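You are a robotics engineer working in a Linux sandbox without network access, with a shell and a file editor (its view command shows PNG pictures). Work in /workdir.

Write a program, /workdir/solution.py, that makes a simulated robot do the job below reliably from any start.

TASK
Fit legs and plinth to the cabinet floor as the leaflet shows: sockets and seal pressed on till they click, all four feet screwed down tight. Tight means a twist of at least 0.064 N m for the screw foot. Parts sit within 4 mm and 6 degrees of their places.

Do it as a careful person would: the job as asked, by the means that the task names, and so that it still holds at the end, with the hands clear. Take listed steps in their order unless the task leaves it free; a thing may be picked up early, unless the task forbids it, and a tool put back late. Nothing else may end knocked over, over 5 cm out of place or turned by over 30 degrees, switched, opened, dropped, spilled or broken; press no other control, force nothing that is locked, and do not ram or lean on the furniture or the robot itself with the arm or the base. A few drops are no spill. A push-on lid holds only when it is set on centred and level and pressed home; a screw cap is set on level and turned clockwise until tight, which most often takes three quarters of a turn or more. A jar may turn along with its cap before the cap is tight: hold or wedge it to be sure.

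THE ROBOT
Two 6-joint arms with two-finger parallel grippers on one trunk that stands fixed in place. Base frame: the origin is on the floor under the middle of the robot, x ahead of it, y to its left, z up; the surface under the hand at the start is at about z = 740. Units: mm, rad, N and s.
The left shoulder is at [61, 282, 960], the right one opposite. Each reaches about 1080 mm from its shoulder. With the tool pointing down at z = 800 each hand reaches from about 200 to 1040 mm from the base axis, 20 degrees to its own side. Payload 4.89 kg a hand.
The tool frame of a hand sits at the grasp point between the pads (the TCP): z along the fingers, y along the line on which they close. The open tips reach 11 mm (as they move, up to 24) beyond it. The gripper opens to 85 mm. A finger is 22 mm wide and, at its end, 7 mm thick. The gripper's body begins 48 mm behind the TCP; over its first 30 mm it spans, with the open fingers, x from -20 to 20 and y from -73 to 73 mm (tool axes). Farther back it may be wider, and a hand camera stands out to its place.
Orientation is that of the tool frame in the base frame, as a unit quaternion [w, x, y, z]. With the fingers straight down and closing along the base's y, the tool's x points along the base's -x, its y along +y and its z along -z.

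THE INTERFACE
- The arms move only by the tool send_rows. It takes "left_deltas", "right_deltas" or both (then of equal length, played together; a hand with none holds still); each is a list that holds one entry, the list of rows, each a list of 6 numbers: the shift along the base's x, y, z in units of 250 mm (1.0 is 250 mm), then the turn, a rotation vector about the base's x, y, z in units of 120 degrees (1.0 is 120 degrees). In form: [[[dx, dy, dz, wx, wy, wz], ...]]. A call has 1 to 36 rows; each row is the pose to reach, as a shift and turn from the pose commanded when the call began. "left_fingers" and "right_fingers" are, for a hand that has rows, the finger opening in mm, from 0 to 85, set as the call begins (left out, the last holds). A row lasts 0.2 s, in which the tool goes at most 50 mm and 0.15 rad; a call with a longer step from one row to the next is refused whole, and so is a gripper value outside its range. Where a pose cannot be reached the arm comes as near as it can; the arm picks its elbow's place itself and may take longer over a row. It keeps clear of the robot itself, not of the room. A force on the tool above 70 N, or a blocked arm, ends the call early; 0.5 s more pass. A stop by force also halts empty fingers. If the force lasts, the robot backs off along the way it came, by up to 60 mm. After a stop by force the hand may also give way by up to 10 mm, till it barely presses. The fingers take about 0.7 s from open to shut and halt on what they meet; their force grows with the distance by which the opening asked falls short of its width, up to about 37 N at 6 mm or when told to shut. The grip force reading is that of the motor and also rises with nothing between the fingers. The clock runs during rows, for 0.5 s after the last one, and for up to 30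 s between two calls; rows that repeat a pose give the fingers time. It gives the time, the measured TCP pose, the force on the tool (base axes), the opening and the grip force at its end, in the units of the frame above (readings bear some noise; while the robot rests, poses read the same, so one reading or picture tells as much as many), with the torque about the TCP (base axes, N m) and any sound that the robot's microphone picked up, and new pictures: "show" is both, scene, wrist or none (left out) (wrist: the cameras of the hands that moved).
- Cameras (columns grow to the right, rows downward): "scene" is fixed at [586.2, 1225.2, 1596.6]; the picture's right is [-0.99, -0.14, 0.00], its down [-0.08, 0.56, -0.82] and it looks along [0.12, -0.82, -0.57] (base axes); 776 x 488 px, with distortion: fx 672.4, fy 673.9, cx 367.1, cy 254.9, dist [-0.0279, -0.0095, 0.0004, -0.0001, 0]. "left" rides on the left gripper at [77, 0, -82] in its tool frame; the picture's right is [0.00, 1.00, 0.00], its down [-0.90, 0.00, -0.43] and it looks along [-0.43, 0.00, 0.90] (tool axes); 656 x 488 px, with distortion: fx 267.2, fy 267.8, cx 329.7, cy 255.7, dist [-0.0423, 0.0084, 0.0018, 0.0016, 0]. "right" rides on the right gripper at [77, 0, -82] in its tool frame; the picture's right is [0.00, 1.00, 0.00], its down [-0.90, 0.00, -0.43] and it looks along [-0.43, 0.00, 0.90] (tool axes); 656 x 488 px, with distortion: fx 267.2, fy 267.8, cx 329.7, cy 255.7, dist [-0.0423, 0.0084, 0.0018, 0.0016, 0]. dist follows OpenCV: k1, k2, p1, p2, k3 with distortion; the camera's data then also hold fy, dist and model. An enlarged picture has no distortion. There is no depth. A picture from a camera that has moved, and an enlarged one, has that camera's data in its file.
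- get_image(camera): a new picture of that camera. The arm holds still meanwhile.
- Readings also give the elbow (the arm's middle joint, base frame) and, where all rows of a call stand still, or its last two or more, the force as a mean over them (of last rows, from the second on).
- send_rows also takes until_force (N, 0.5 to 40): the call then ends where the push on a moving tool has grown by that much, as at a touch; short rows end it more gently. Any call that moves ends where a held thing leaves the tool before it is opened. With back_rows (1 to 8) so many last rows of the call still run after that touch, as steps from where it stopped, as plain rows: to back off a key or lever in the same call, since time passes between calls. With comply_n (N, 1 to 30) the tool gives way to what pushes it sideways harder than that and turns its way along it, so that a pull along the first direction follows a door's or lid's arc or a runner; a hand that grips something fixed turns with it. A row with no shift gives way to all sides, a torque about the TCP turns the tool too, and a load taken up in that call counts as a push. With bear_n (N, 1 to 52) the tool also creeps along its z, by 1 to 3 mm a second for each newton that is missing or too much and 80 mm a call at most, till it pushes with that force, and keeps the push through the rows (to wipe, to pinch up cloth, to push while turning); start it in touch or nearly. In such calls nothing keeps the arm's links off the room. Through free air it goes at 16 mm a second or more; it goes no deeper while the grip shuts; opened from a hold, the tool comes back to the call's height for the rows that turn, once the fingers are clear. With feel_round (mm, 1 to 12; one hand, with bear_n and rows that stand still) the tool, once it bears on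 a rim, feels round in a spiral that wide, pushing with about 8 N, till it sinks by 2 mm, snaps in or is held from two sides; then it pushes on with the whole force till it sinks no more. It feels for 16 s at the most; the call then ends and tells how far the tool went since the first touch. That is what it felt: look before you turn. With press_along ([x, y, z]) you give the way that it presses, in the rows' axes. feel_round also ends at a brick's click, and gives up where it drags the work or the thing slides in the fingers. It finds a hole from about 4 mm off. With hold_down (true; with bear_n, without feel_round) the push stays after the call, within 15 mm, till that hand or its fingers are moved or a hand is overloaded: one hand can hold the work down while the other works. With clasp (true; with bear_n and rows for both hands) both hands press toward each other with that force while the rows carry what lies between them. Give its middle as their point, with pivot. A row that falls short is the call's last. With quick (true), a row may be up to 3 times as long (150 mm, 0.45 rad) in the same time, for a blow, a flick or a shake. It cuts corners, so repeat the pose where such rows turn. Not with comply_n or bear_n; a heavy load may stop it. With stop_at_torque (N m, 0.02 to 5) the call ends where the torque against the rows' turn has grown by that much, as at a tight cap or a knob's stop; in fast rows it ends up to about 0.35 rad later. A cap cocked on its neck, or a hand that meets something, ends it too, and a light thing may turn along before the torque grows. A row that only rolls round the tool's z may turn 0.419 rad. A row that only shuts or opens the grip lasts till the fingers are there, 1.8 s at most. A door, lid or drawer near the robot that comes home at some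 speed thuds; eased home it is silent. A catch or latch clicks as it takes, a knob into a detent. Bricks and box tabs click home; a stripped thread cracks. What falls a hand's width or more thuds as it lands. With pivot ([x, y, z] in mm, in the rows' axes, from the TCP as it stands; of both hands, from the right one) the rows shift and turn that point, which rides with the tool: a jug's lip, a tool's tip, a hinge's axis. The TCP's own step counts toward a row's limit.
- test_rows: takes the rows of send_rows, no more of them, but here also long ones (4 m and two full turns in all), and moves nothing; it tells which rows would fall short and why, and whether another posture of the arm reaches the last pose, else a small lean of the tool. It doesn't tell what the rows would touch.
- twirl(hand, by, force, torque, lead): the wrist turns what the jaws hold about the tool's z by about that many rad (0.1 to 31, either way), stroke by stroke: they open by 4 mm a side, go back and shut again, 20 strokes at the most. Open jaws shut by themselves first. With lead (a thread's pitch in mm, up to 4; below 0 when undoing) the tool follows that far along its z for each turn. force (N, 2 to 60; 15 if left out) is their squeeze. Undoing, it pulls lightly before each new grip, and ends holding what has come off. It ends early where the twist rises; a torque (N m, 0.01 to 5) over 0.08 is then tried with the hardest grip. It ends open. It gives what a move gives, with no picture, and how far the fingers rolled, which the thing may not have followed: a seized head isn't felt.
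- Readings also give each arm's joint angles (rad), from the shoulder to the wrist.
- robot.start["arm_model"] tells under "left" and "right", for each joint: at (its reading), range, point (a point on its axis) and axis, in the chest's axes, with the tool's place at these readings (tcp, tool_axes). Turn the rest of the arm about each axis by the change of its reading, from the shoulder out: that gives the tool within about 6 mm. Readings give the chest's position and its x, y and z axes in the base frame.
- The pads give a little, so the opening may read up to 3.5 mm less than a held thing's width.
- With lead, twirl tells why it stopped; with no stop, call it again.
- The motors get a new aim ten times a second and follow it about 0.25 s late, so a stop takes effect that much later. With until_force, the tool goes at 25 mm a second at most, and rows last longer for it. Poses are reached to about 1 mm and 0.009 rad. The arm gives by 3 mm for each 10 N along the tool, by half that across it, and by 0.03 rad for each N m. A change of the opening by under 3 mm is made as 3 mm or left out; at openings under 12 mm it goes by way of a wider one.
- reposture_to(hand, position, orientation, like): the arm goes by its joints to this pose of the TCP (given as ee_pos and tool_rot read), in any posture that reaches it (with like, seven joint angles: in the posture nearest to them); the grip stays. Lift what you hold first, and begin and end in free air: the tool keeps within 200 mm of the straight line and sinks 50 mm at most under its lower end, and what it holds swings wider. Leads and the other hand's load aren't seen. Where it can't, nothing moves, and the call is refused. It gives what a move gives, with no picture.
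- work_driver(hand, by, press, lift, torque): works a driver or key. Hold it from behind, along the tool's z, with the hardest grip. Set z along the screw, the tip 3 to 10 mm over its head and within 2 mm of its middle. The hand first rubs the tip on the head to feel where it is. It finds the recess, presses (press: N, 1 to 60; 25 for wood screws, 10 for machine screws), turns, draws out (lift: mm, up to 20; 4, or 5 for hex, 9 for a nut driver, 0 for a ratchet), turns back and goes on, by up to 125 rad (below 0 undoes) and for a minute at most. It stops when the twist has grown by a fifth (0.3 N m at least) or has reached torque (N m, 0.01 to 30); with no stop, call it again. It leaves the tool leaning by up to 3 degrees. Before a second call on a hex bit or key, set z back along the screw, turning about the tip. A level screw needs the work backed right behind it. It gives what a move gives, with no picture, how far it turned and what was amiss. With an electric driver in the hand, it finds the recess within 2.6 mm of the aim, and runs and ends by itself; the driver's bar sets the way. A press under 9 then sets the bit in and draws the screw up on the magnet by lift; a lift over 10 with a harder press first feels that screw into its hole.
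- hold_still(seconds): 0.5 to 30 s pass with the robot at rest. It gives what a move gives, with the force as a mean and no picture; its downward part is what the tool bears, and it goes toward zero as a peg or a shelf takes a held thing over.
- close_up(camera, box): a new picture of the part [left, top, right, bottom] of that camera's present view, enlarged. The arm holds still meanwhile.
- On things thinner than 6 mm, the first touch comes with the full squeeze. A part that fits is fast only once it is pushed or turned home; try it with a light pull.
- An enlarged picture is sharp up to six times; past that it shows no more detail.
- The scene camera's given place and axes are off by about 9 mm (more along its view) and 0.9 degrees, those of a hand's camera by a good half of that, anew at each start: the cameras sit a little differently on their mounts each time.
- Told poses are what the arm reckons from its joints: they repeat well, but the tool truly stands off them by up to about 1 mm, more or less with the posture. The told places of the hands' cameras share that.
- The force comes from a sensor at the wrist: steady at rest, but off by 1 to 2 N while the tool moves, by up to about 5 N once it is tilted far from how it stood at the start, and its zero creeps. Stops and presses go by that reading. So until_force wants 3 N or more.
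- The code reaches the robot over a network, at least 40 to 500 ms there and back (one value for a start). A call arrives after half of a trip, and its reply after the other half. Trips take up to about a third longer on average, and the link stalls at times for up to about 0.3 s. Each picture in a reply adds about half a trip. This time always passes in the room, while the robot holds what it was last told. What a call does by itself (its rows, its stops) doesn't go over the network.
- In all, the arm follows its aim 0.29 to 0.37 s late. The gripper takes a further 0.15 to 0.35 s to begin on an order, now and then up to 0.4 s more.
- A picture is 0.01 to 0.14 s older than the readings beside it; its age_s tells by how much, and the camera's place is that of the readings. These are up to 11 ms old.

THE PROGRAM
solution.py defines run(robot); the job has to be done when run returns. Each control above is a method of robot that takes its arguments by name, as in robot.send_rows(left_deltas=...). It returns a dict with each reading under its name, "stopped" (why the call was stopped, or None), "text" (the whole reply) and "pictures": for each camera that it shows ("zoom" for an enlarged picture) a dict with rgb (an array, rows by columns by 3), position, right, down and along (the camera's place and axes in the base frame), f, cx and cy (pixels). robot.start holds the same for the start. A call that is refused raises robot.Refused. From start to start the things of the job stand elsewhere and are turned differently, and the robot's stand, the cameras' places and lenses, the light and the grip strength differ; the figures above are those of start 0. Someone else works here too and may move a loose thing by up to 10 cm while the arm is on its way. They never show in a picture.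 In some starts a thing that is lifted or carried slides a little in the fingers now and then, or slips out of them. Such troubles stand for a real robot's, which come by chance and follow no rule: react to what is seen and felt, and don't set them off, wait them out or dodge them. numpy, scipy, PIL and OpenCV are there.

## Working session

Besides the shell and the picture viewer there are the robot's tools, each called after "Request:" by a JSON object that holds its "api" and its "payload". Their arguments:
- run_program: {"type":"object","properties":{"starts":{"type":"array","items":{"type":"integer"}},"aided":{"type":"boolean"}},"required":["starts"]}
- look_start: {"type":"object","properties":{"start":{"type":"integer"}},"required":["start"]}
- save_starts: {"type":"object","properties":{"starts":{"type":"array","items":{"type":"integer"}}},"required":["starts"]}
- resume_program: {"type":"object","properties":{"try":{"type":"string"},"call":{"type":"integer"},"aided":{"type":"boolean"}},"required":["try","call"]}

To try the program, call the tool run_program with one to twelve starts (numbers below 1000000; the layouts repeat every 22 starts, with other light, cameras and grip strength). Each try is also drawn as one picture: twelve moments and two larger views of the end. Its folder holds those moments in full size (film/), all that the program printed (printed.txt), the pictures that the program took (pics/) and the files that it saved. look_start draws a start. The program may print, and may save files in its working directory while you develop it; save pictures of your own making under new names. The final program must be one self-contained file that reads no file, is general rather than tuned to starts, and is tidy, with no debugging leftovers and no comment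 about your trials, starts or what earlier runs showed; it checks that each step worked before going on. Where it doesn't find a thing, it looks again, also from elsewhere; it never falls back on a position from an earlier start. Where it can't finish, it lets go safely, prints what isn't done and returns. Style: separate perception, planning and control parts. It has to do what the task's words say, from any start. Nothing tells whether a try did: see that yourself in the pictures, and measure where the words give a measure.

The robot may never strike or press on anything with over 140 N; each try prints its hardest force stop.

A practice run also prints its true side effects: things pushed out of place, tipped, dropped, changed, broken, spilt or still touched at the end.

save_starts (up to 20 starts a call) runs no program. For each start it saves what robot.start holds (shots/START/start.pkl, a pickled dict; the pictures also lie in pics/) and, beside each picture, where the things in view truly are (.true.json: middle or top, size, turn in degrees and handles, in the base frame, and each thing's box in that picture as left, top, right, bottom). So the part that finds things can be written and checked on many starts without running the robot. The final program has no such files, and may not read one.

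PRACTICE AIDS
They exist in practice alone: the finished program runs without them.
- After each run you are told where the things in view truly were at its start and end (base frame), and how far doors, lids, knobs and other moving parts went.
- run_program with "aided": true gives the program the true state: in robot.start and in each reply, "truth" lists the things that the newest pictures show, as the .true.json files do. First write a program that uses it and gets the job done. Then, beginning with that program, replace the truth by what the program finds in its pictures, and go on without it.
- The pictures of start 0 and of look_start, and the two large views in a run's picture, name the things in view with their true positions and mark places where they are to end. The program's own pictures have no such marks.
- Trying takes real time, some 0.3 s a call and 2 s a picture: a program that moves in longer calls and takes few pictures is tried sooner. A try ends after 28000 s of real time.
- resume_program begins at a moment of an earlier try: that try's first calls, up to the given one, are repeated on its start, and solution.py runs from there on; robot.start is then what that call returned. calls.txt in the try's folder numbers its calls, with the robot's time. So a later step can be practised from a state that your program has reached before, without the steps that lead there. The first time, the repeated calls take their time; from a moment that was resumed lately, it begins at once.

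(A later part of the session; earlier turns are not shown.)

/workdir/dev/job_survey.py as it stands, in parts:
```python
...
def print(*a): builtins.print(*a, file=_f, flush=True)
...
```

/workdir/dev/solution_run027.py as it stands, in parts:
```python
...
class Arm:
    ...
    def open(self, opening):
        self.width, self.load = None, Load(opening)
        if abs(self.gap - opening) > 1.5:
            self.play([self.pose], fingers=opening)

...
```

View /workdir/runs/027_start142/film.png

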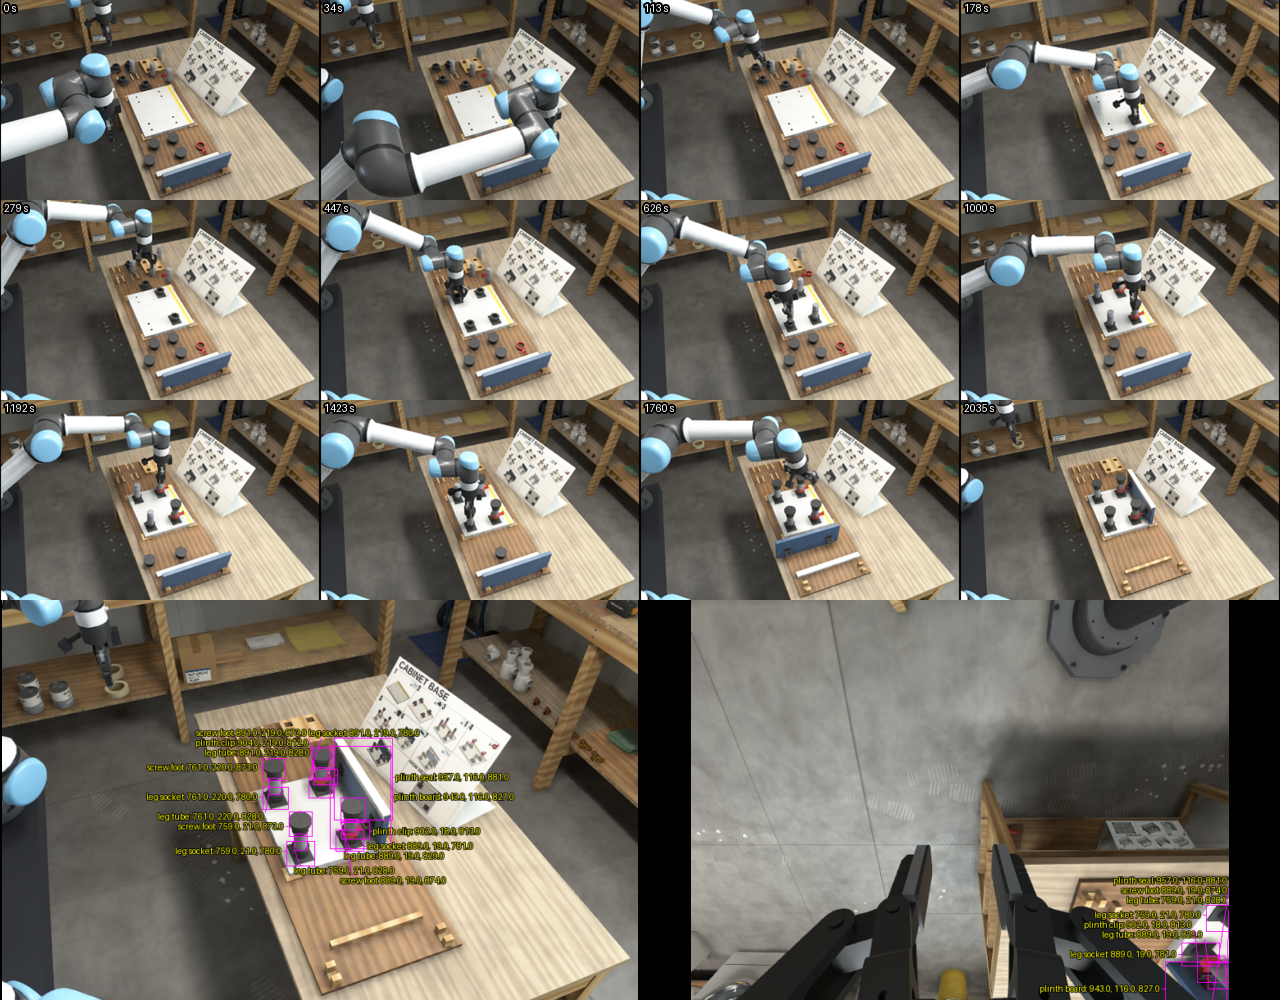

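```bash
cd /workdir && cat dev/sheet.py; cat > dev/around.py <<'E'
"""contact sheet of the pictures just before each search of a clean run"""
import sys,glob,os,re,cv2,numpy as np
rows=[]
for run in sys.argv[1:]:
    calls=[l.split() for l in open(f'runs/{run}/calls.txt') if l[0].isdigit()]
    looks=[(int(c[0]),float(c[1]),c[3]) for c in calls if c[3] in('get_image','close_up')]
    fs=sorted(glob.glob(f'runs/{run}/pics/*.png'),key=lambda f:int(os.path.basename(f).split('_')[0]))
    fs=fs[len(fs)-len(looks):]
    s=''.join('g' if l[2]=='get_image' else 'z' for l in looks)
    for m in re.finditer(r'zg{6,}',s):
        i=m.start(); print(run,'search after',looks[i],len(m.group())-1,fs[i])
        ims=[cv2.resize((255*(cv2.imread(f)/255.)**0.7).astype(np.uint8),(300,223)) for f in fs[i-2:i+2]+[fs[i+3]]]
        cv2.putText(ims[0],f'{run[-3:]} {looks[i][1]:.0f}s',(5,20),0,0.7,(0,255,255),2)
        rows.append(np.hstack(ims))
cv2.imwrite('/tmp/around.png',np.vstack(rows))
E
python3 dev/around.py 027_start142 027_start138 027_start139 027_start136 027_start140 027_start141
```

```text
import cv2,numpy as np,sys
def sheet(fs,out,cols=3,w=656,h=490,flip=False):
    ims=[]
    for f in fs:
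        im=cv2.imread(f) if isinstance(f,str) else f
        s=min(w/im.shape[1],h/im.shape[0]); im=cv2.resize(im,(min(w,int(im.shape[1]*s)),min(h,int(im.shape[0]*s))),interpolation=cv2.INTER_AREA)
        if flip: im=im[::-1,::-1].copy()
        c=np.zeros((h,w,3),np.uint8); c[:im.shape[0],:im.shape[1]]=im
        if isinstance(f,str): cv2.putText(c,'/'.join(f.split('/')[-3:])[-34:],(3,13),0,0.45,(0,255,255),1)
        ims.append(c)
    while len(ims)%cols: ims.append(np.zeros((h,w,3),np.uint8))
    cv2.imwrite(out,np.vstack([np.hstack(ims[i:i+cols]) for i in range(0,len(ims),cols)]))
if __name__=='__main__':
    cols=int(sys.argv[2]); w=int(sys.argv[3])
    sheet(sys.argv[4:],sys.argv[1],cols,w,int(w*0.746))
027_start142 search after (127, 283.6, 'close_up') 6 runs/027_start142/pics/153_zoom.png
027_start138 search after (384, 895.9, 'close_up') 6 runs/027_start138/pics/427_zoom.png
027_start139 search after (431, 1173.2, 'close_up') 6 runs/027_start139/pics/479_zoom.png
027_start136 search after (64, 132.7, 'close_up') 6 runs/027_start136/pics/079_zoom.png
027_start140 search after (245, 577.5, 'close_up') 6 runs/027_start140/pics/280_zoom.png
027_start141 search after (589, 1687.4, 'close_up') 9 runs/027_start141/pics/641_zoom.png
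```

View /tmp/around.png

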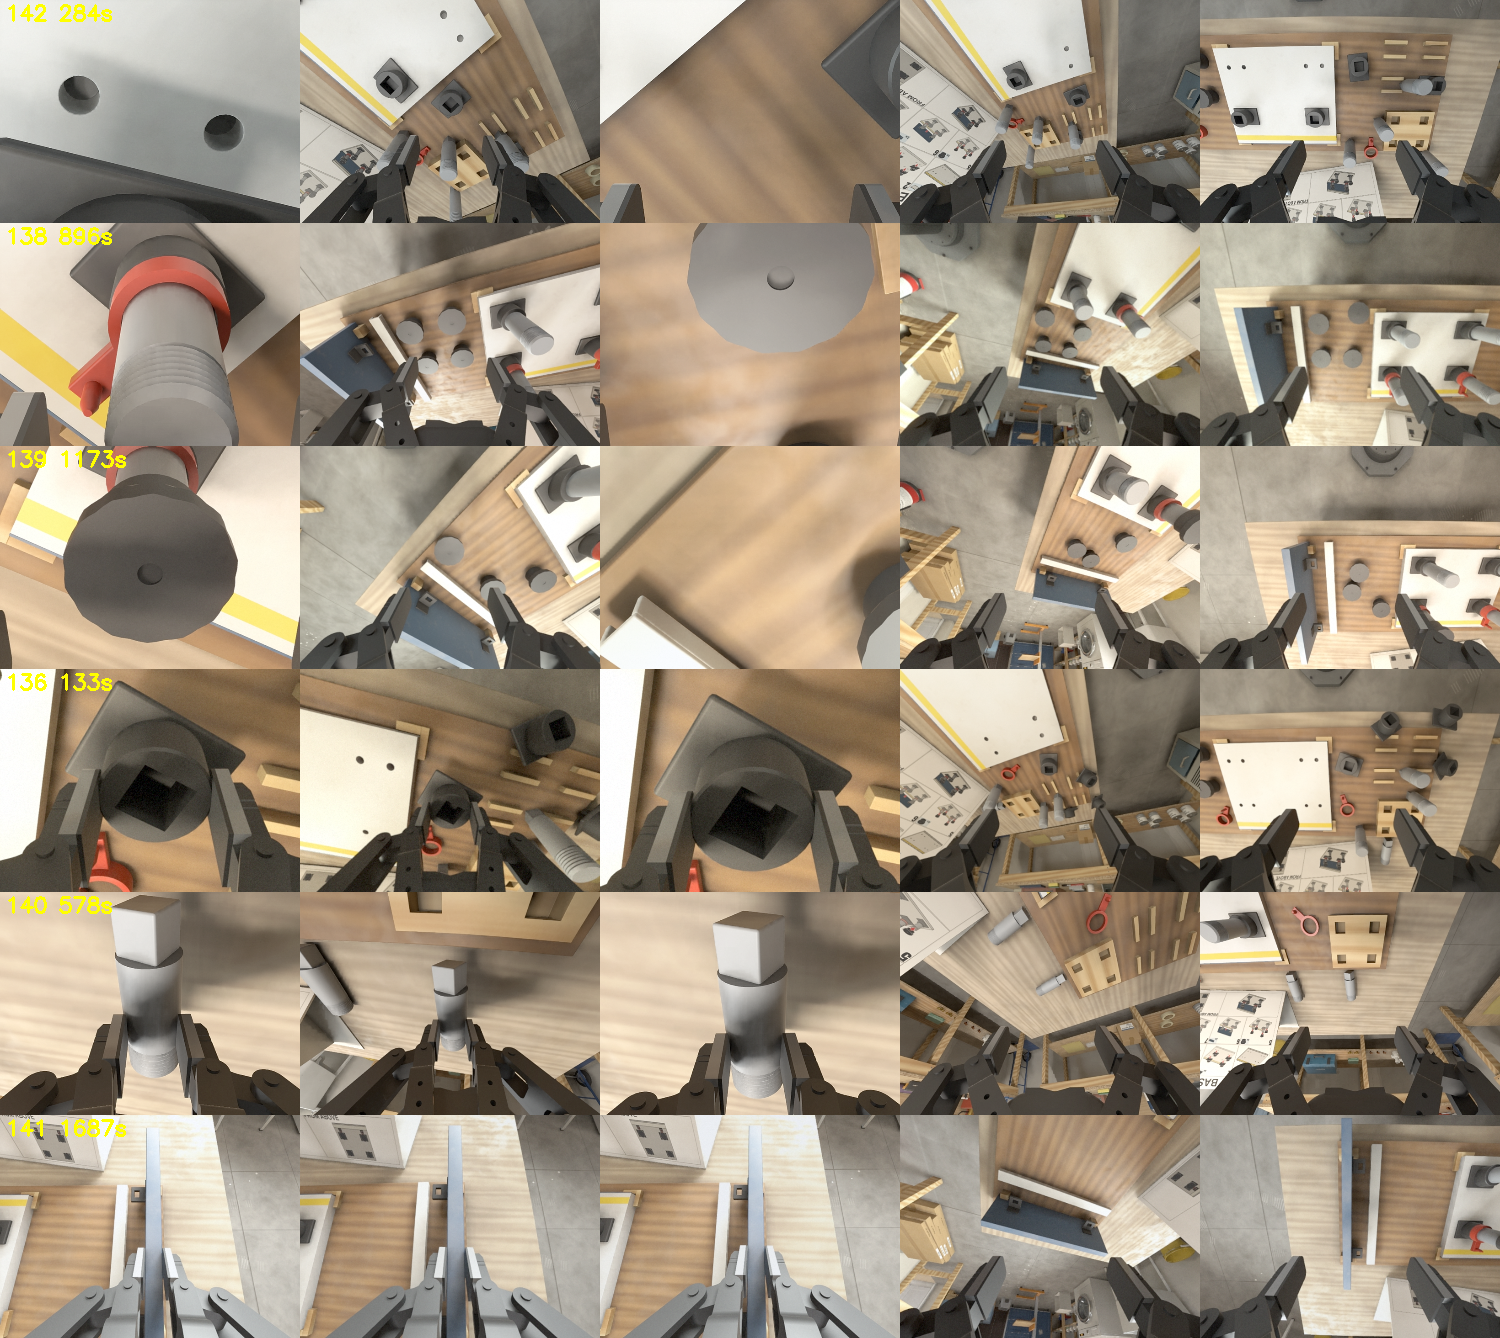

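Request:
{"api": "run_program", "payload": {"starts": [144,145,146,147,148,149,150,151,152,153,168,174], "aided": false}}

```text
start 144: the program ran to its end; ended at 2255 s after 783 calls; force stops 0; side effects: none; picture: runs/028_start144/film.png
truly, at the start (base frame, mm): leg tube middle [849.0, 465.0, 805.0], turned -90.0 degrees; leg tube middle [1019.0, 505.0, 756.0], turned 81.0 degrees; leg tube middle [943.0, 300.0, 802.0], turned 133.0 degrees; leg tube middle [766.0, 263.0, 802.0], turned 123.0 degrees; plinth clip middle [623.0, 260.0, 762.0], turned 90.0 degrees; plinth clip middle [934.0, -185.0, 764.0], turned 54.0 degrees; plinth board middle [795.0, -334.0, 813.0], turned 180.0 degrees; leg socket middle [659.0, 489.0, 774.0], turned -40.0 degrees; screw foot middle [690.0, -138.0, 769.0], turned -90.0 degrees; leg socket middle [630.0, 332.0, 766.0], turned -23.0 degrees; screw foot middle [638.0, -220.0, 769.0], turned -23.0 degrees; leg socket middle [755.0, 470.0, 774.0], turned -90.0 degrees; screw foot middle [785.0, -138.0, 769.0], turned -90.0 degrees; leg socket middle [755.0, 370.0, 774.0], turned -90.0 degrees; screw foot middle [785.0, -224.0, 769.0], turned -90.0 degrees; plinth seal middle [795.0, -285.0, 766.0], turned 0.0 degrees
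truly, at the end (base frame, mm): leg tube middle [840.0, 169.0, 828.0], turned -90.0 degrees; leg tube middle [710.0, 170.0, 828.0], turned 88.0 degrees; leg tube middle [709.0, -30.0, 828.0], turned 88.0 degrees; leg tube middle [839.0, -31.0, 828.0], turned 89.0 degrees; plinth clip middle [853.0, -31.0, 812.0], turned -91.0 degrees; plinth clip middle [854.0, 169.0, 812.0], turned -92.0 degrees; plinth board middle [893.0, 69.0, 827.0], turned -90.0 degrees; leg socket middle [840.0, 169.0, 780.0], turned -90.0 degrees; screw foot middle [839.0, -30.0, 873.0], turned -89.0 degrees; leg socket middle [839.0, -30.0, 780.0], turned -90.0 degrees; screw foot middle [840.0, 169.0, 873.0], turned 7.0 degrees; leg socket middle [710.0, 170.0, 780.0], turned -90.0 degrees; screw foot middle [709.0, -30.0, 873.0], turned -92.0 degrees; leg socket middle [709.0, -30.0, 780.0], turned -90.0 degrees; screw foot middle [710.0, 170.0, 873.0], turned -91.0 degrees; plinth seal middle [907.0, 69.0, 881.0], turned -90.0 degrees
Mishap: the leg tube is not where it was thought to be.
Mishap: the leg tube is not where it was thought to be.
All parts are fitted.

start 145: the program ran to its end; ended at 2247 s after 735 calls; force stops 0; side effects: none; picture: runs/028_start145/film.png
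truly, at the start (base frame, mm): leg tube middle [774.0, 474.0, 756.0], turned -2.0 degrees; leg tube middle [703.0, 301.0, 802.0], turned 134.0 degrees; leg tube middle [638.0, 238.0, 802.0], turned -65.0 degrees; leg tube middle [660.0, 171.0, 802.0], turned 43.0 degrees; plinth clip middle [619.0, -84.0, 759.0], turned 160.0 degrees; plinth clip middle [942.0, -250.0, 764.0], turned -136.0 degrees; plinth board middle [795.0, -434.0, 813.0], turned 180.0 degrees; leg socket middle [677.0, 416.0, 767.0], turned -97.0 degrees; screw foot middle [690.0, -238.0, 769.0], turned -90.0 degrees; leg socket middle [751.0, 172.0, 772.0], turned 92.0 degrees; screw foot middle [690.0, -324.0, 769.0], turned -90.0 degrees; leg socket middle [778.0, 256.0, 774.0], turned -23.0 degrees; screw foot middle [843.0, -235.0, 769.0], turned 72.0 degrees; leg socket middle [936.0, 173.0, 772.0], turned -160.0 degrees; screw foot middle [785.0, -324.0, 769.0], turned -90.0 degrees; plinth seal middle [795.0, -385.0, 766.0], turned 0.0 degrees
truly, at the end (base frame, mm): leg tube middle [710.0, 70.0, 828.0], turned -89.0 degrees; leg tube middle [709.0, -130.0, 828.0], turned 88.0 degrees; leg tube middle [840.0, 69.0, 828.0], turned -92.0 degrees; leg tube middle [839.0, -131.0, 828.0], turned -2.0 degrees; plinth clip middle [853.0, 69.0, 812.0], turned -91.0 degrees; plinth clip middle [852.0, -130.0, 812.0], turned -89.0 degrees; plinth board middle [891.0, -32.0, 827.0], turned -90.0 degrees; leg socket middle [709.0, -130.0, 780.0], turned -90.0 degrees; screw foot middle [839.0, -131.0, 873.0], turned -90.0 degrees; leg socket middle [839.0, -131.0, 780.0], turned 90.0 degrees; screw foot middle [709.0, -130.0, 873.0], turned -31.0 degrees; leg socket middle [840.0, 69.0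, 780.0], turned -90.0 degrees; screw foot middle [840.0, 69.0, 873.0], turned 71.0 degrees; leg socket middle [710.0, 70.0, 780.0], turned -90.0 degrees; screw foot middle [710.0, 70.0, 873.0], turned -30.0 degrees; plinth seal middle [905.0, -32.0, 881.0], turned 90.0 degrees
Mishap: the leg socket is not where it was thought to be.
Mishap: the left hand has lost what it held.
Mishap: the left arm was stopped on its way.
All parts are fitted.

start 146: the program ran to its end; ended at 2093 s after 677 calls; force stops 0; side effects: none; picture: runs/028_start146/film.png
truly, at the start (base frame, mm): leg tube middle [940.0, 288.0, 802.0], turned -38.0 degrees; leg tube middle [876.0, 587.0, 756.0], turned 2.0 degrees; leg tube middle [667.0, 408.0, 802.0], turned 108.0 degrees; leg tube middle [873.0, 322.0, 802.0], turned 21.0 degrees; plinth clip middle [778.0, 278.0, 764.0], turned -90.0 degrees; plinth clip middle [865.0, -225.0, 764.0], turned 79.0 degrees; plinth board middle [795.0, -334.0, 813.0], turned 180.0 degrees; leg socket middle [693.0, 550.0, 764.0], turned -6.0 degrees; screw foot middle [690.0, -138.0, 769.0], turned -90.0 degrees; leg socket middle [656.0, 326.0, 772.0], turned 12.0 degrees; screw foot middle [674.0, -216.0, 769.0], turned -112.0 degrees; leg socket middle [768.0, 497.0, 774.0], turned 68.0 degrees; screw foot middle [785.0, -138.0, 769.0], turned -90.0 degrees; leg socket middle [755.0, 370.0, 774.0], turned -90.0 degrees; screw foot middle [980.0, -208.0, 764.0], turned 1.0 degrees; plinth seal middle [795.0, -285.0, 766.0], turned 0.0 degrees
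truly, at the end (base frame, mm): leg tube middle [708.0, -29.0, 828.0], turned -92.0 degrees; leg tube middle [709.0, 171.0, 828.0], turned -92.0 degrees; leg tube middle [840.0, 170.0, 828.0], turned 90.0 degrees; leg tube middle [839.0, -30.0, 828.0], turned 0.0 degrees; plinth clip middle [853.0, 170.0, 812.0], turned -89.0 degrees; plinth clip middle [852.0, -30.0, 812.0], turned -90.0 degrees; plinth board middle [892.0, 70.0, 827.0], turned -90.0 degrees; leg socket middle [709.0, 171.0, 780.0], turned -90.0 degrees; screw foot middle [708.0, -29.0, 873.0], turned -93.0 degrees; leg socket middle [838.0, -30.0, 780.0], turned -90.0 degrees; screw foot middle [840.0, 170.0, 873.0], turned -81.0 degrees; leg socket middle [708.0, -29.0, 780.0], turned 90.0 degrees; screw foot middle [839.0, -30.0, 873.0], turned -90.0 degrees; leg socket middle [839.0, 170.0, 780.0], turned -90.0 degrees; screw foot middle [709.0, 171.0, 873.0], turned -165.0 degrees; plinth seal middle [906.0, 70.0, 881.0], turned -90.0 degrees
Mishap: the plinth clip is not where it was thought to be.
All parts are fitted.

start 147: the program ran to its end; ended at 1880 s after 704 calls; force stops 0; side effects: none; picture: runs/028_start147/film.png
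truly, at the start (base frame, mm): leg tube middle [849.0, 365.0, 805.0], turned -90.0 degrees; leg tube middle [874.0, 467.0, 756.0], turned 180.0 degrees; leg tube middle [941.0, 175.0, 802.0], turned 130.0 degrees; leg tube middle [973.0, 483.0, 756.0], turned -17.0 degrees; plinth clip middle [819.0, 200.0, 764.0], turned -5.0 degrees; plinth clip middle [910.0, -288.0, 764.0], turned 1.0 degrees; plinth board middle [795.0, -434.0, 813.0], turned 180.0 degrees; leg socket middle [712.0, 414.0, 767.0], turned 66.0 degrees; screw foot middle [690.0, -238.0, 769.0], turned -90.0 degrees; leg socket middle [670.0, 270.0, 774.0], turned -90.0 degrees; screw foot middle [677.0, -322.0, 769.0], turned -166.0 degrees; leg socket middle [777.0, 290.0, 774.0], turned 24.0 degrees; screw foot middle [785.0, -238.0, 769.0], turned -90.0 degrees; leg socket middle [653.0, 190.0, 772.0], turned 167.0 degrees; screw foot middle [775.0, -328.0, 769.0], turned -166.0 degrees; plinth seal middle [795.0, -385.0, 766.0], turned 0.0 degrees
truly, at the end (base frame, mm): leg tube middle [839.0, 69.0, 828.0], turned 178.0 degrees; leg tube middle [708.0, -130.0, 828.0], turned 88.0 degrees; leg tube middle [839.0, -130.0, 828.0], turned 90.0 degrees; leg tube middle [709.0, 69.0, 828.0], turned -91.0 degrees; plinth clip middle [852.0, 69.0, 812.0], turned -90.0 degrees; plinth clip middle [852.0, -130.0, 812.0], turned -91.0 degrees; plinth board middle [891.0, -31.0, 827.0], turned -90.0 degrees; leg socket middle [709.0, 69.0, 780.0], turned 90.0 degrees; screw foot middle [839.0, 69.0, 873.0], turned -61.0 degrees; leg socket middle [839.0, 69.0, 780.0], turned -90.0 degrees; screw foot middle [708.0, -130.0, 873.0], turned -107.0 degrees; leg socket middle [708.0, -130.0, 780.0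], turned -90.0 degrees; screw foot middle [839.0, -130.0, 873.0], turned -90.0 degrees; leg socket middle [838.0, -131.0, 780.0], turned 90.0 degrees; screw foot middle [709.0, 69.0, 873.0], turned -77.0 degrees; plinth seal middle [905.0, -31.0, 881.0], turned 90.0 degrees
Mishap: the leg tube is not where it was thought to be.
Mishap: there is no free way for the left arm.
All parts are fitted.

start 148: the program ran to its end; ended at 1869 s after 666 calls; force stops 0; side effects: none; picture: runs/028_start148/film.png
truly, at the start (base frame, mm): leg tube middle [702.0, 266.0, 802.0], turned -81.0 degrees; leg tube middle [864.0, 338.0, 802.0], turned 24.0 degrees; leg tube middle [926.0, 307.0, 802.0], turned -130.0 degrees; leg tube middle [921.0, 385.0, 805.0], turned -90.0 degrees; plinth clip middle [778.0, 278.0, 764.0], turned -90.0 degrees; plinth clip middle [902.0, -233.0, 764.0], turned 97.0 degrees; plinth board middle [795.0, -334.0, 813.0], turned 180.0 degrees; leg socket middle [670.0, 470.0, 774.0], turned -90.0 degrees; screw foot middle [646.0, -122.0, 769.0], turned -88.0 degrees; leg socket middle [670.0, 370.0, 774.0], turned -90.0 degrees; screw foot middle [690.0, -224.0, 769.0], turned -90.0 degrees; leg socket middle [761.0, 515.0, 767.0], turned 57.0 degrees; screw foot middle [824.0, -130.0, 769.0], turned 179.0 degrees; leg socket middle [755.0, 370.0, 774.0], turned -90.0 degrees; screw foot middle [816.0, -226.0, 769.0], turned -103.0 degrees; plinth seal middle [795.0, -285.0, 766.0], turned 0.0 degrees
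truly, at the end (base frame, mm): leg tube middle [839.0, 170.0, 828.0], turned -91.0 degrees; leg tube middle [839.0, -30.0, 828.0], turned 0.0 degrees; leg tube middle [708.0, -29.0, 828.0], turned 179.0 degrees; leg tube middle [709.0, 171.0, 828.0], turned 179.0 degrees; plinth clip middle [851.0, -30.0, 812.0], turned -89.0 degrees; plinth clip middle [851.0, 171.0, 812.0], turned -88.0 degrees; plinth board middle [890.0, 70.0, 827.0], turned -90.0 degrees; leg socket middle [839.0, 170.0, 780.0], turned -90.0 degrees; screw foot middle [839.0, -30.0, 873.0], turned -88.0 degrees; leg socket middle [838.0, -30.0, 780.0], turned -90.0 degrees; screw foot middle [839.0, 170.0, 873.0], turned -61.0 degrees; leg socket middle [709.0, 171.0, 780.0], turned 90.0 degrees; screw foot middle [708.0, -29.0, 873.0], turned 176.0 degrees; leg socket middle [708.0, -29.0, 780.0], turned -90.0 degrees; screw foot middle [709.0, 171.0, 873.0], turned -14.0 degrees; plinth seal middle [904.0, 70.0, 881.0], turned -90.0 degrees
All parts are fitted.

start 149: the program ran to its end; ended at 2036 s after 736 calls; force stops 0; side effects: none; picture: runs/028_start149/film.png
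truly, at the start (base frame, mm): leg tube middle [1016.0, 429.0, 756.0], turned 82.0 degrees; leg tube middle [880.0, 586.0, 756.0], turned -2.0 degrees; leg tube middle [849.0, 385.0, 805.0], turned -90.0 degrees; leg tube middle [792.0, 267.0, 802.0], turned 115.0 degrees; plinth clip middle [902.0, 298.0, 764.0], turned 63.0 degrees; plinth clip middle [944.0, -141.0, 764.0], turned -40.0 degrees; plinth board middle [795.0, -334.0, 813.0], turned 180.0 degrees; leg socket middle [646.0, 517.0, 766.0], turned 64.0 degrees; screw foot middle [635.0, -144.0, 769.0], turned 169.0 degrees; leg socket middle [671.0, 317.0, 773.0], turned 97.0 degrees; screw foot middle [690.0, -224.0, 769.0], turned -90.0 degrees; leg socket middle [773.0, 489.0, 774.0], turned -177.0 degrees; screw foot middle [771.0, -127.0, 769.0], turned 100.0 degrees; leg socket middle [755.0, 370.0, 774.0], turned -90.0 degrees; screw foot middle [828.0, -208.0, 769.0], turned -79.0 degrees; plinth seal middle [795.0, -285.0, 766.0], turned 0.0 degrees
truly, at the end (base frame, mm): leg tube middle [710.0, 170.0, 828.0], turned 178.0 degrees; leg tube middle [709.0, -30.0, 828.0], turned -92.0 degrees; leg tube middle [840.0, 169.0, 828.0], turned -90.0 degrees; leg tube middle [839.0, -31.0, 828.0], turned 90.0 degrees; plinth clip middle [853.0, 169.0, 812.0], turned -89.0 degrees; plinth clip middle [852.0, -31.0, 812.0], turned -91.0 degrees; plinth board middle [892.0, 69.0, 827.0], turned -90.0 degrees; leg socket middle [710.0, 170.0, 780.0], turned 90.0 degrees; screw foot middle [839.0, -30.0, 873.0], turned 169.0 degrees; leg socket middle [839.0, -31.0, 780.0], turned 90.0 degrees; screw foot middle [710.0, 170.0, 873.0], turned -63.0 degrees; leg socket middle [840.0, 169.0, 780.0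], turned 90.0 degrees; screw foot middle [840.0, 169.0, 873.0], turned 160.0 degrees; leg socket middle [709.0, -30.0, 780.0], turned -90.0 degrees; screw foot middle [709.0, -30.0, 873.0], turned -51.0 degrees; plinth seal middle [906.0, 69.0, 881.0], turned -90.0 degrees
Mishap: the left hand has lost what it held.
All parts are fitted.

start 150: the program ran to its end; ended at 2190 s after 693 calls; force stops 0; side effects: none; picture: runs/028_start150/film.png
truly, at the start (base frame, mm): leg tube middle [796.0, 390.0, 802.0], turned -105.0 degrees; leg tube middle [903.0, 565.0, 756.0], turned 166.0 degrees; leg tube middle [1025.0, 460.0, 756.0], turned 95.0 degrees; leg tube middle [802.0, 309.0, 802.0], turned -54.0 degrees; plinth clip middle [684.0, 279.0, 764.0], turned -23.0 degrees; plinth clip middle [901.0, -179.0, 764.0], turned 103.0 degrees; plinth board middle [795.0, -334.0, 813.0], turned 180.0 degrees; leg socket middle [656.0, 496.0, 774.0], turned -129.0 degrees; screw foot middle [690.0, -138.0, 769.0], turned -90.0 degrees; leg socket middle [670.0, 370.0, 774.0], turned -90.0 degrees; screw foot middle [690.0, -224.0, 769.0], turned -90.0 degrees; leg socket middle [774.0, 475.0, 774.0], turned -2.0 degrees; screw foot middle [785.0, -138.0, 769.0], turned -90.0 degrees; leg socket middle [882.0, 314.0, 772.0], turned 77.0 degrees; screw foot middle [785.0, -224.0, 769.0], turned -90.0 degrees; plinth seal middle [795.0, -285.0, 766.0], turned 0.0 degrees
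truly, at the end (base frame, mm): leg tube middle [841.0, 169.0, 828.0], turned -92.0 degrees; leg tube middle [709.0, -30.0, 828.0], turned 89.0 degrees; leg tube middle [711.0, 170.0, 828.0], turned -2.0 degrees; leg tube middle [839.0, -31.0, 828.0], turned -90.0 degrees; plinth clip middle [852.0, -31.0, 812.0], turned -89.0 degrees; plinth clip middle [854.0, 169.0, 812.0], turned -91.0 degrees; plinth board middle [892.0, 69.0, 827.0], turned -91.0 degrees; leg socket middle [709.0, -30.0, 780.0], turned -90.0 degrees; screw foot middle [839.0, -31.0, 873.0], turned -90.0 degrees; leg socket middle [839.0, -31.0, 780.0], turned -90.0 degrees; screw foot middle [841.0, 169.0, 873.0], turned -62.0 degrees; leg socket middle [841.0, 169.0, 780.0], turned -90.0 degrees; screw foot middle [709.0, -30.0, 873.0], turned -92.0 degrees; leg socket middle [711.0, 170.0, 780.0], turned 90.0 degrees; screw foot middle [711.0, 171.0, 873.0], turned -92.0 degrees; plinth seal middle [906.0, 69.0, 881.0], turned -91.0 degrees
All parts are fitted.

start 151: the program ran to its end; ended at 1906 s after 674 calls; force stops 0; side effects: none; picture: runs/028_start151/film.png
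truly, at the start (base frame, mm): leg tube middle [812.0, 331.0, 802.0], turned -99.0 degrees; leg tube middle [862.0, 253.0, 802.0], turned 4.0 degrees; leg tube middle [958.0, 396.0, 802.0], turned -96.0 degrees; leg tube middle [937.0, 292.0, 802.0], turned -178.0 degrees; plinth clip middle [778.0, 278.0, 764.0], turned -90.0 degrees; plinth clip middle [917.0, -218.0, 764.0], turned 172.0 degrees; plinth board middle [795.0, -334.0, 813.0], turned 180.0 degrees; leg socket middle [628.0, 528.0, 760.0], turned 35.0 degrees; screw foot middle [690.0, -138.0, 769.0], turned -90.0 degrees; leg socket middle [658.0, 298.0, 772.0], turned -89.0 degrees; screw foot middle [657.0, -229.0, 769.0], turned -79.0 degrees; leg socket middle [776.0, 518.0, 766.0], turned 136.0 degrees; screw foot middle [785.0, -138.0, 769.0], turned -90.0 degrees; leg socket middle [755.0, 370.0, 774.0], turned -90.0 degrees; screw foot middle [785.0, -224.0, 769.0], turned -90.0 degrees; plinth seal middle [795.0, -285.0, 766.0], turned 0.0 degrees
truly, at the end (base frame, mm): leg tube middle [709.0, -30.0, 828.0], turned -92.0 degrees; leg tube middle [839.0, -31.0, 828.0], turned -1.0 degrees; leg tube middle [710.0, 170.0, 828.0], turned -92.0 degrees; leg tube middle [840.0, 169.0, 828.0], turned 180.0 degrees; plinth clip middle [854.0, 169.0, 812.0], turned -90.0 degrees; plinth clip middle [852.0, -31.0, 812.0], turned -90.0 degrees; plinth board middle [893.0, 70.0, 827.0], turned -91.0 degrees; leg socket middle [710.0, 170.0, 780.0], turned -90.0 degrees; screw foot middle [839.0, -30.0, 873.0], turned -90.0 degrees; leg socket middle [839.0, -30.0, 780.0], turned -90.0 degrees; screw foot middle [841.0, 169.0, 873.0], turned -48.0 degrees; leg socket middle [709.0, -30.0,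 780.0], turned 90.0 degrees; screw foot middle [709.0, -30.0, 873.0], turned -92.0 degrees; leg socket middle [840.0, 170.0, 780.0], turned -90.0 degrees; screw foot middle [710.0, 170.0, 873.0], turned -92.0 degrees; plinth seal middle [906.0, 70.0, 881.0], turned -91.0 degrees
Mishap: the screw foot is not where it was thought to be.
All parts are fitted.

start 152: the program ran to its end; ended at 1894 s after 686 calls; force stops 0; side effects: none; picture: runs/028_start152/film.png
truly, at the start (base frame, mm): leg tube middle [1007.0, 97.0, 771.0], turned -178.0 degrees; leg tube middle [843.0, 404.0, 802.0], turned -89.0 degrees; leg tube middle [692.0, 194.0, 802.0], turned -161.0 degrees; leg tube middle [1019.0, 293.0, 756.0], turned 90.0 degrees; plinth clip middle [785.0, 192.0, 764.0], turned 101.0 degrees; plinth clip middle [867.0, -305.0, 764.0], turned 147.0 degrees; plinth board middle [795.0, -434.0, 813.0], turned 180.0 degrees; leg socket middle [699.0, 417.0, 766.0], turned 112.0 degrees; screw foot middle [690.0, -238.0, 769.0], turned -90.0 degrees; leg socket middle [670.0, 270.0, 774.0], turned -90.0 degrees; screw foot middle [690.0, -324.0, 769.0], turned -90.0 degrees; leg socket middle [913.0, 220.0, 772.0], turned -156.0 degrees; screw foot middle [771.0, -247.0, 769.0], turned 167.0 degrees; leg socket middle [752.0, 308.0, 774.0], turned 101.0 degrees; screw foot middle [785.0, -324.0, 769.0], turned -90.0 degrees; plinth seal middle [795.0, -385.0, 766.0], turned 0.0 degrees
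truly, at the end (base frame, mm): leg tube middle [709.0, -129.0, 828.0], turned 178.0 degrees; leg tube middle [841.0, 70.0, 828.0], turned -92.0 degrees; leg tube middle [839.0, -131.0, 828.0], turned 178.0 degrees; leg tube middle [711.0, 70.0, 828.0], turned 88.0 degrees; plinth clip middle [853.0, 70.0, 812.0], turned -90.0 degrees; plinth clip middle [852.0, -130.0, 812.0], turned -89.0 degrees; plinth board middle [891.0, -30.0, 827.0], turned -90.0 degrees; leg socket middle [711.0, 70.0, 780.0], turned 90.0 degrees; screw foot middle [839.0, -131.0, 873.0], turned -91.0 degrees; leg socket middle [839.0, -131.0, 780.0], turned -90.0 degrees; screw foot middle [709.0, -129.0, 873.0], turned -32.0 degrees; leg socket middle [841.0, 70.0, 780.0], turned -90.0 degrees; screw foot middle [841.0, 70.0, 873.0], turned -136.0 degrees; leg socket middle [709.0, -129.0, 780.0], turned 90.0 degrees; screw foot middle [711.0, 70.0, 873.0], turned -40.0 degrees; plinth seal middle [905.0, -30.0, 881.0], turned 90.0 degrees
All parts are fitted.

start 153: the program ran to its end; ended at 2018 s after 689 calls; force stops 0; side effects: none; picture: runs/028_start153/film.png
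truly, at the start (base frame, mm): leg tube middle [913.0, 582.0, 756.0], turned -177.0 degrees; leg tube middle [1011.0, 411.0, 756.0], turned 86.0 degrees; leg tube middle [845.0, 288.0, 802.0], turned -145.0 degrees; leg tube middle [910.0, 279.0, 802.0], turned 132.0 degrees; plinth clip middle [620.0, 187.0, 760.0], turned -169.0 degrees; plinth clip middle [942.0, -205.0, 764.0], turned -173.0 degrees; plinth board middle [795.0, -334.0, 813.0], turned 180.0 degrees; leg socket middle [670.0, 470.0, 774.0], turned -90.0 degrees; screw foot middle [638.0, -132.0, 769.0], turned -28.0 degrees; leg socket middle [646.0, 296.0, 772.0], turned 35.0 degrees; screw foot middle [690.0, -224.0, 769.0], turned -90.0 degrees; leg socket middle [746.0, 527.0, 766.0], turned -116.0 degrees; screw foot middle [831.0, -136.0, 769.0], turned -64.0 degrees; leg socket middle [769.0, 347.0, 774.0], turned 167.0 degrees; screw foot middle [785.0, -224.0, 769.0], turned -90.0 degrees; plinth seal middle [795.0, -285.0, 766.0], turned 0.0 degrees
truly, at the end (base frame, mm): leg tube middle [709.0, -30.0, 828.0], turned -1.0 degrees; leg tube middle [711.0, 170.0, 828.0], turned -1.0 degrees; leg tube middle [840.0, -31.0, 828.0], turned 180.0 degrees; leg tube middle [841.0, 169.0, 828.0], turned 89.0 degrees; plinth clip middle [854.0, 168.0, 812.0], turned -91.0 degrees; plinth clip middle [853.0, -31.0, 812.0], turned -91.0 degrees; plinth board middle [893.0, 69.0, 827.0], turned -90.0 degrees; leg socket middle [839.0, -31.0, 780.0], turned -90.0 degrees; screw foot middle [840.0, -31.0, 873.0], turned -29.0 degrees; leg socket middle [841.0, 169.0, 780.0], turned 90.0 degrees; screw foot middle [841.0, 169.0, 873.0], turned -60.0 degrees; leg socket middle [711.0, 170.0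, 780.0], turned -90.0 degrees; screw foot middle [709.0, -30.0, 873.0], turned -65.0 degrees; leg socket middle [709.0, -30.0, 780.0], turned 90.0 degrees; screw foot middle [711.0, 170.0, 873.0], turned -91.0 degrees; plinth seal middle [907.0, 69.0, 881.0], turned -90.0 degrees
Mishap: a leg socket has moved.
All parts are fitted.

start 168: the program ran to its end; ended at 2205 s after 729 calls; force stops 0; side effects: none; picture: runs/028_start168/film.png
truly, at the start (base frame, mm): leg tube middle [940.0, 288.0, 802.0], turned -38.0 degrees; leg tube middle [876.0, 587.0, 756.0], turned 2.0 degrees; leg tube middle [667.0, 408.0, 802.0], turned 108.0 degrees; leg tube middle [873.0, 322.0, 802.0], turned 21.0 degrees; plinth clip middle [778.0, 278.0, 764.0], turned -90.0 degrees; plinth clip middle [865.0, -225.0, 764.0], turned 79.0 degrees; plinth board middle [795.0, -334.0, 813.0], turned 180.0 degrees; leg socket middle [693.0, 550.0, 764.0], turned -6.0 degrees; screw foot middle [690.0, -138.0, 769.0], turned -90.0 degrees; leg socket middle [656.0, 326.0, 772.0], turned 12.0 degrees; screw foot middle [674.0, -216.0, 769.0], turned -112.0 degrees; leg socket middle [768.0, 497.0, 774.0], turned 68.0 degrees; screw foot middle [785.0, -138.0, 769.0], turned -90.0 degrees; leg socket middle [755.0, 370.0, 774.0], turned -90.0 degrees; screw foot middle [980.0, -208.0, 764.0], turned 1.0 degrees; plinth seal middle [795.0, -285.0, 766.0], turned 0.0 degrees
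truly, at the end (base frame, mm): leg tube middle [709.0, -29.0, 828.0], turned -92.0 degrees; leg tube middle [711.0, 170.0, 828.0], turned -92.0 degrees; leg tube middle [841.0, 169.0, 828.0], turned 90.0 degrees; leg tube middle [840.0, -31.0, 828.0], turned 0.0 degrees; plinth clip middle [853.0, -31.0, 812.0], turned -90.0 degrees; plinth clip middle [855.0, 169.0, 812.0], turned -91.0 degrees; plinth board middle [894.0, 70.0, 827.0], turned -91.0 degrees; leg socket middle [711.0, 170.0, 780.0], turned -90.0 degrees; screw foot middle [709.0, -29.0, 873.0], turned -91.0 degrees; leg socket middle [709.0, -29.0, 780.0], turned -90.0 degrees; screw foot middle [841.0, 169.0, 873.0], turned -82.0 degrees; leg socket middle [841.0, 169.0, 780.0], turned 90.0 degrees; screw foot middle [840.0, -31.0, 873.0], turned -90.0 degrees; leg socket middle [839.0, -31.0, 780.0], turned -90.0 degrees; screw foot middle [711.0, 170.0, 873.0], turned -171.0 degrees; plinth seal middle [908.0, 70.0, 881.0], turned -91.0 degrees
Mishap: the right hand has lost what it held.
All parts are fitted.

start 174: the program ran to its end; ended at 2025 s after 704 calls; force stops 0; side effects: none; picture: runs/028_start174/film.png
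truly, at the start (base frame, mm): leg tube middle [1007.0, 97.0, 771.0], turned -178.0 degrees; leg tube middle [843.0, 404.0, 802.0], turned -89.0 degrees; leg tube middle [692.0, 194.0, 802.0], turned -161.0 degrees; leg tube middle [1019.0, 293.0, 756.0], turned 90.0 degrees; plinth clip middle [785.0, 192.0, 764.0], turned 101.0 degrees; plinth clip middle [867.0, -305.0, 764.0], turned 147.0 degrees; plinth board middle [795.0, -434.0, 813.0], turned 180.0 degrees; leg socket middle [699.0, 417.0, 766.0], turned 112.0 degrees; screw foot middle [690.0, -238.0, 769.0], turned -90.0 degrees; leg socket middle [670.0, 270.0, 774.0], turned -90.0 degrees; screw foot middle [690.0, -324.0, 769.0], turned -90.0 degrees; leg socket middle [913.0, 220.0, 772.0], turned -156.0 degrees; screw foot middle [771.0, -247.0, 769.0], turned 167.0 degrees; leg socket middle [752.0, 308.0, 774.0], turned 101.0 degrees; screw foot middle [785.0, -324.0, 769.0], turned -90.0 degrees; plinth seal middle [795.0, -385.0, 766.0], turned 0.0 degrees
truly, at the end (base frame, mm): leg tube middle [708.0, -130.0, 828.0], turned -2.0 degrees; leg tube middle [838.0, 70.0, 828.0], turned -92.0 degrees; leg tube middle [838.0, -129.0, 828.0], turned 180.0 degrees; leg tube middle [708.0, 70.0, 828.0], turned 89.0 degrees; plinth clip middle [851.0, 70.0, 812.0], turned -92.0 degrees; plinth clip middle [850.0, -130.0, 812.0], turned -93.0 degrees; plinth board middle [889.0, -29.0, 828.0], turned -91.0 degrees; leg socket middle [708.0, 70.0, 780.0], turned 90.0 degrees; screw foot middle [838.0, -129.0, 873.0], turned -89.0 degrees; leg socket middle [838.0, -129.0, 780.0], turned -90.0 degrees; screw foot middle [708.0, -130.0, 873.0], turned -32.0 degrees; leg socket middle [708.0, -130.0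, 780.0], turned -90.0 degrees; screw foot middle [838.0, 70.0, 873.0], turned -136.0 degrees; leg socket middle [838.0, 70.0, 780.0], turned 90.0 degrees; screw foot middle [708.0, 70.0, 873.0], turned -32.0 degrees; plinth seal middle [903.0, -29.0, 881.0], turned 89.0 degrees
Mishap: the left hand has lost what it held.
All parts are fitted.
```

```bash
cd /workdir && cmp solution.py runs/028_start174/solution.py && cmp solution.py runs/027_start132/solution.py && echo same; cat runs/02[78]_start*/printed.txt | sort | uniq -c | sort -rn; python3 dev/around.py 028_start145 028_start144 028_start147; python3 dev/sheet.py /tmp/ends.png 6 300 $(for d in runs/02[78]_start*; do ls $d/film/11_*; done)
```

```text
same
     24 All parts are fitted.
      4 Mishap: the screw foot is not where it was thought to be.
      4 Mishap: the left hand has lost what it held.
      3 Mishap: the leg tube is not where it was thought to be.
      2 Mishap: the plinth clip is not where it was thought to be.
      2 Mishap: the leg socket is not where it was thought to be.
      1 Mishap: there is no free way for the left arm.
      1 Mishap: the right hand has lost what it held.
      1 Mishap: the plinth board did not come up with the hand.
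      1 Mishap: the leg tube did not come up with the hand.
      1 Mishap: the leg socket did not come up with the hand.
      1 Mishap: the left arm was stopped on its way.
      1 Mishap: a plinth clip has moved.
      1 Mishap: a leg socket has moved.
028_start145 search after (163, 397.9, 'close_up') 6 runs/028_start145/pics/195_zoom.png
028_start145 search after (300, 773.2, 'close_up') 6 runs/028_start145/pics/344_zoom.png
028_start144 search after (322, 745.7, 'close_up') 6 runs/028_start144/pics/363_zoom.png
028_start144 search after (354, 840.8, 'close_up') 6 runs/028_start144/pics/397_zoom.png
028_start147 search after (240, 508.6, 'close_up') 6 runs/028_start147/pics/275_zoom.png
```

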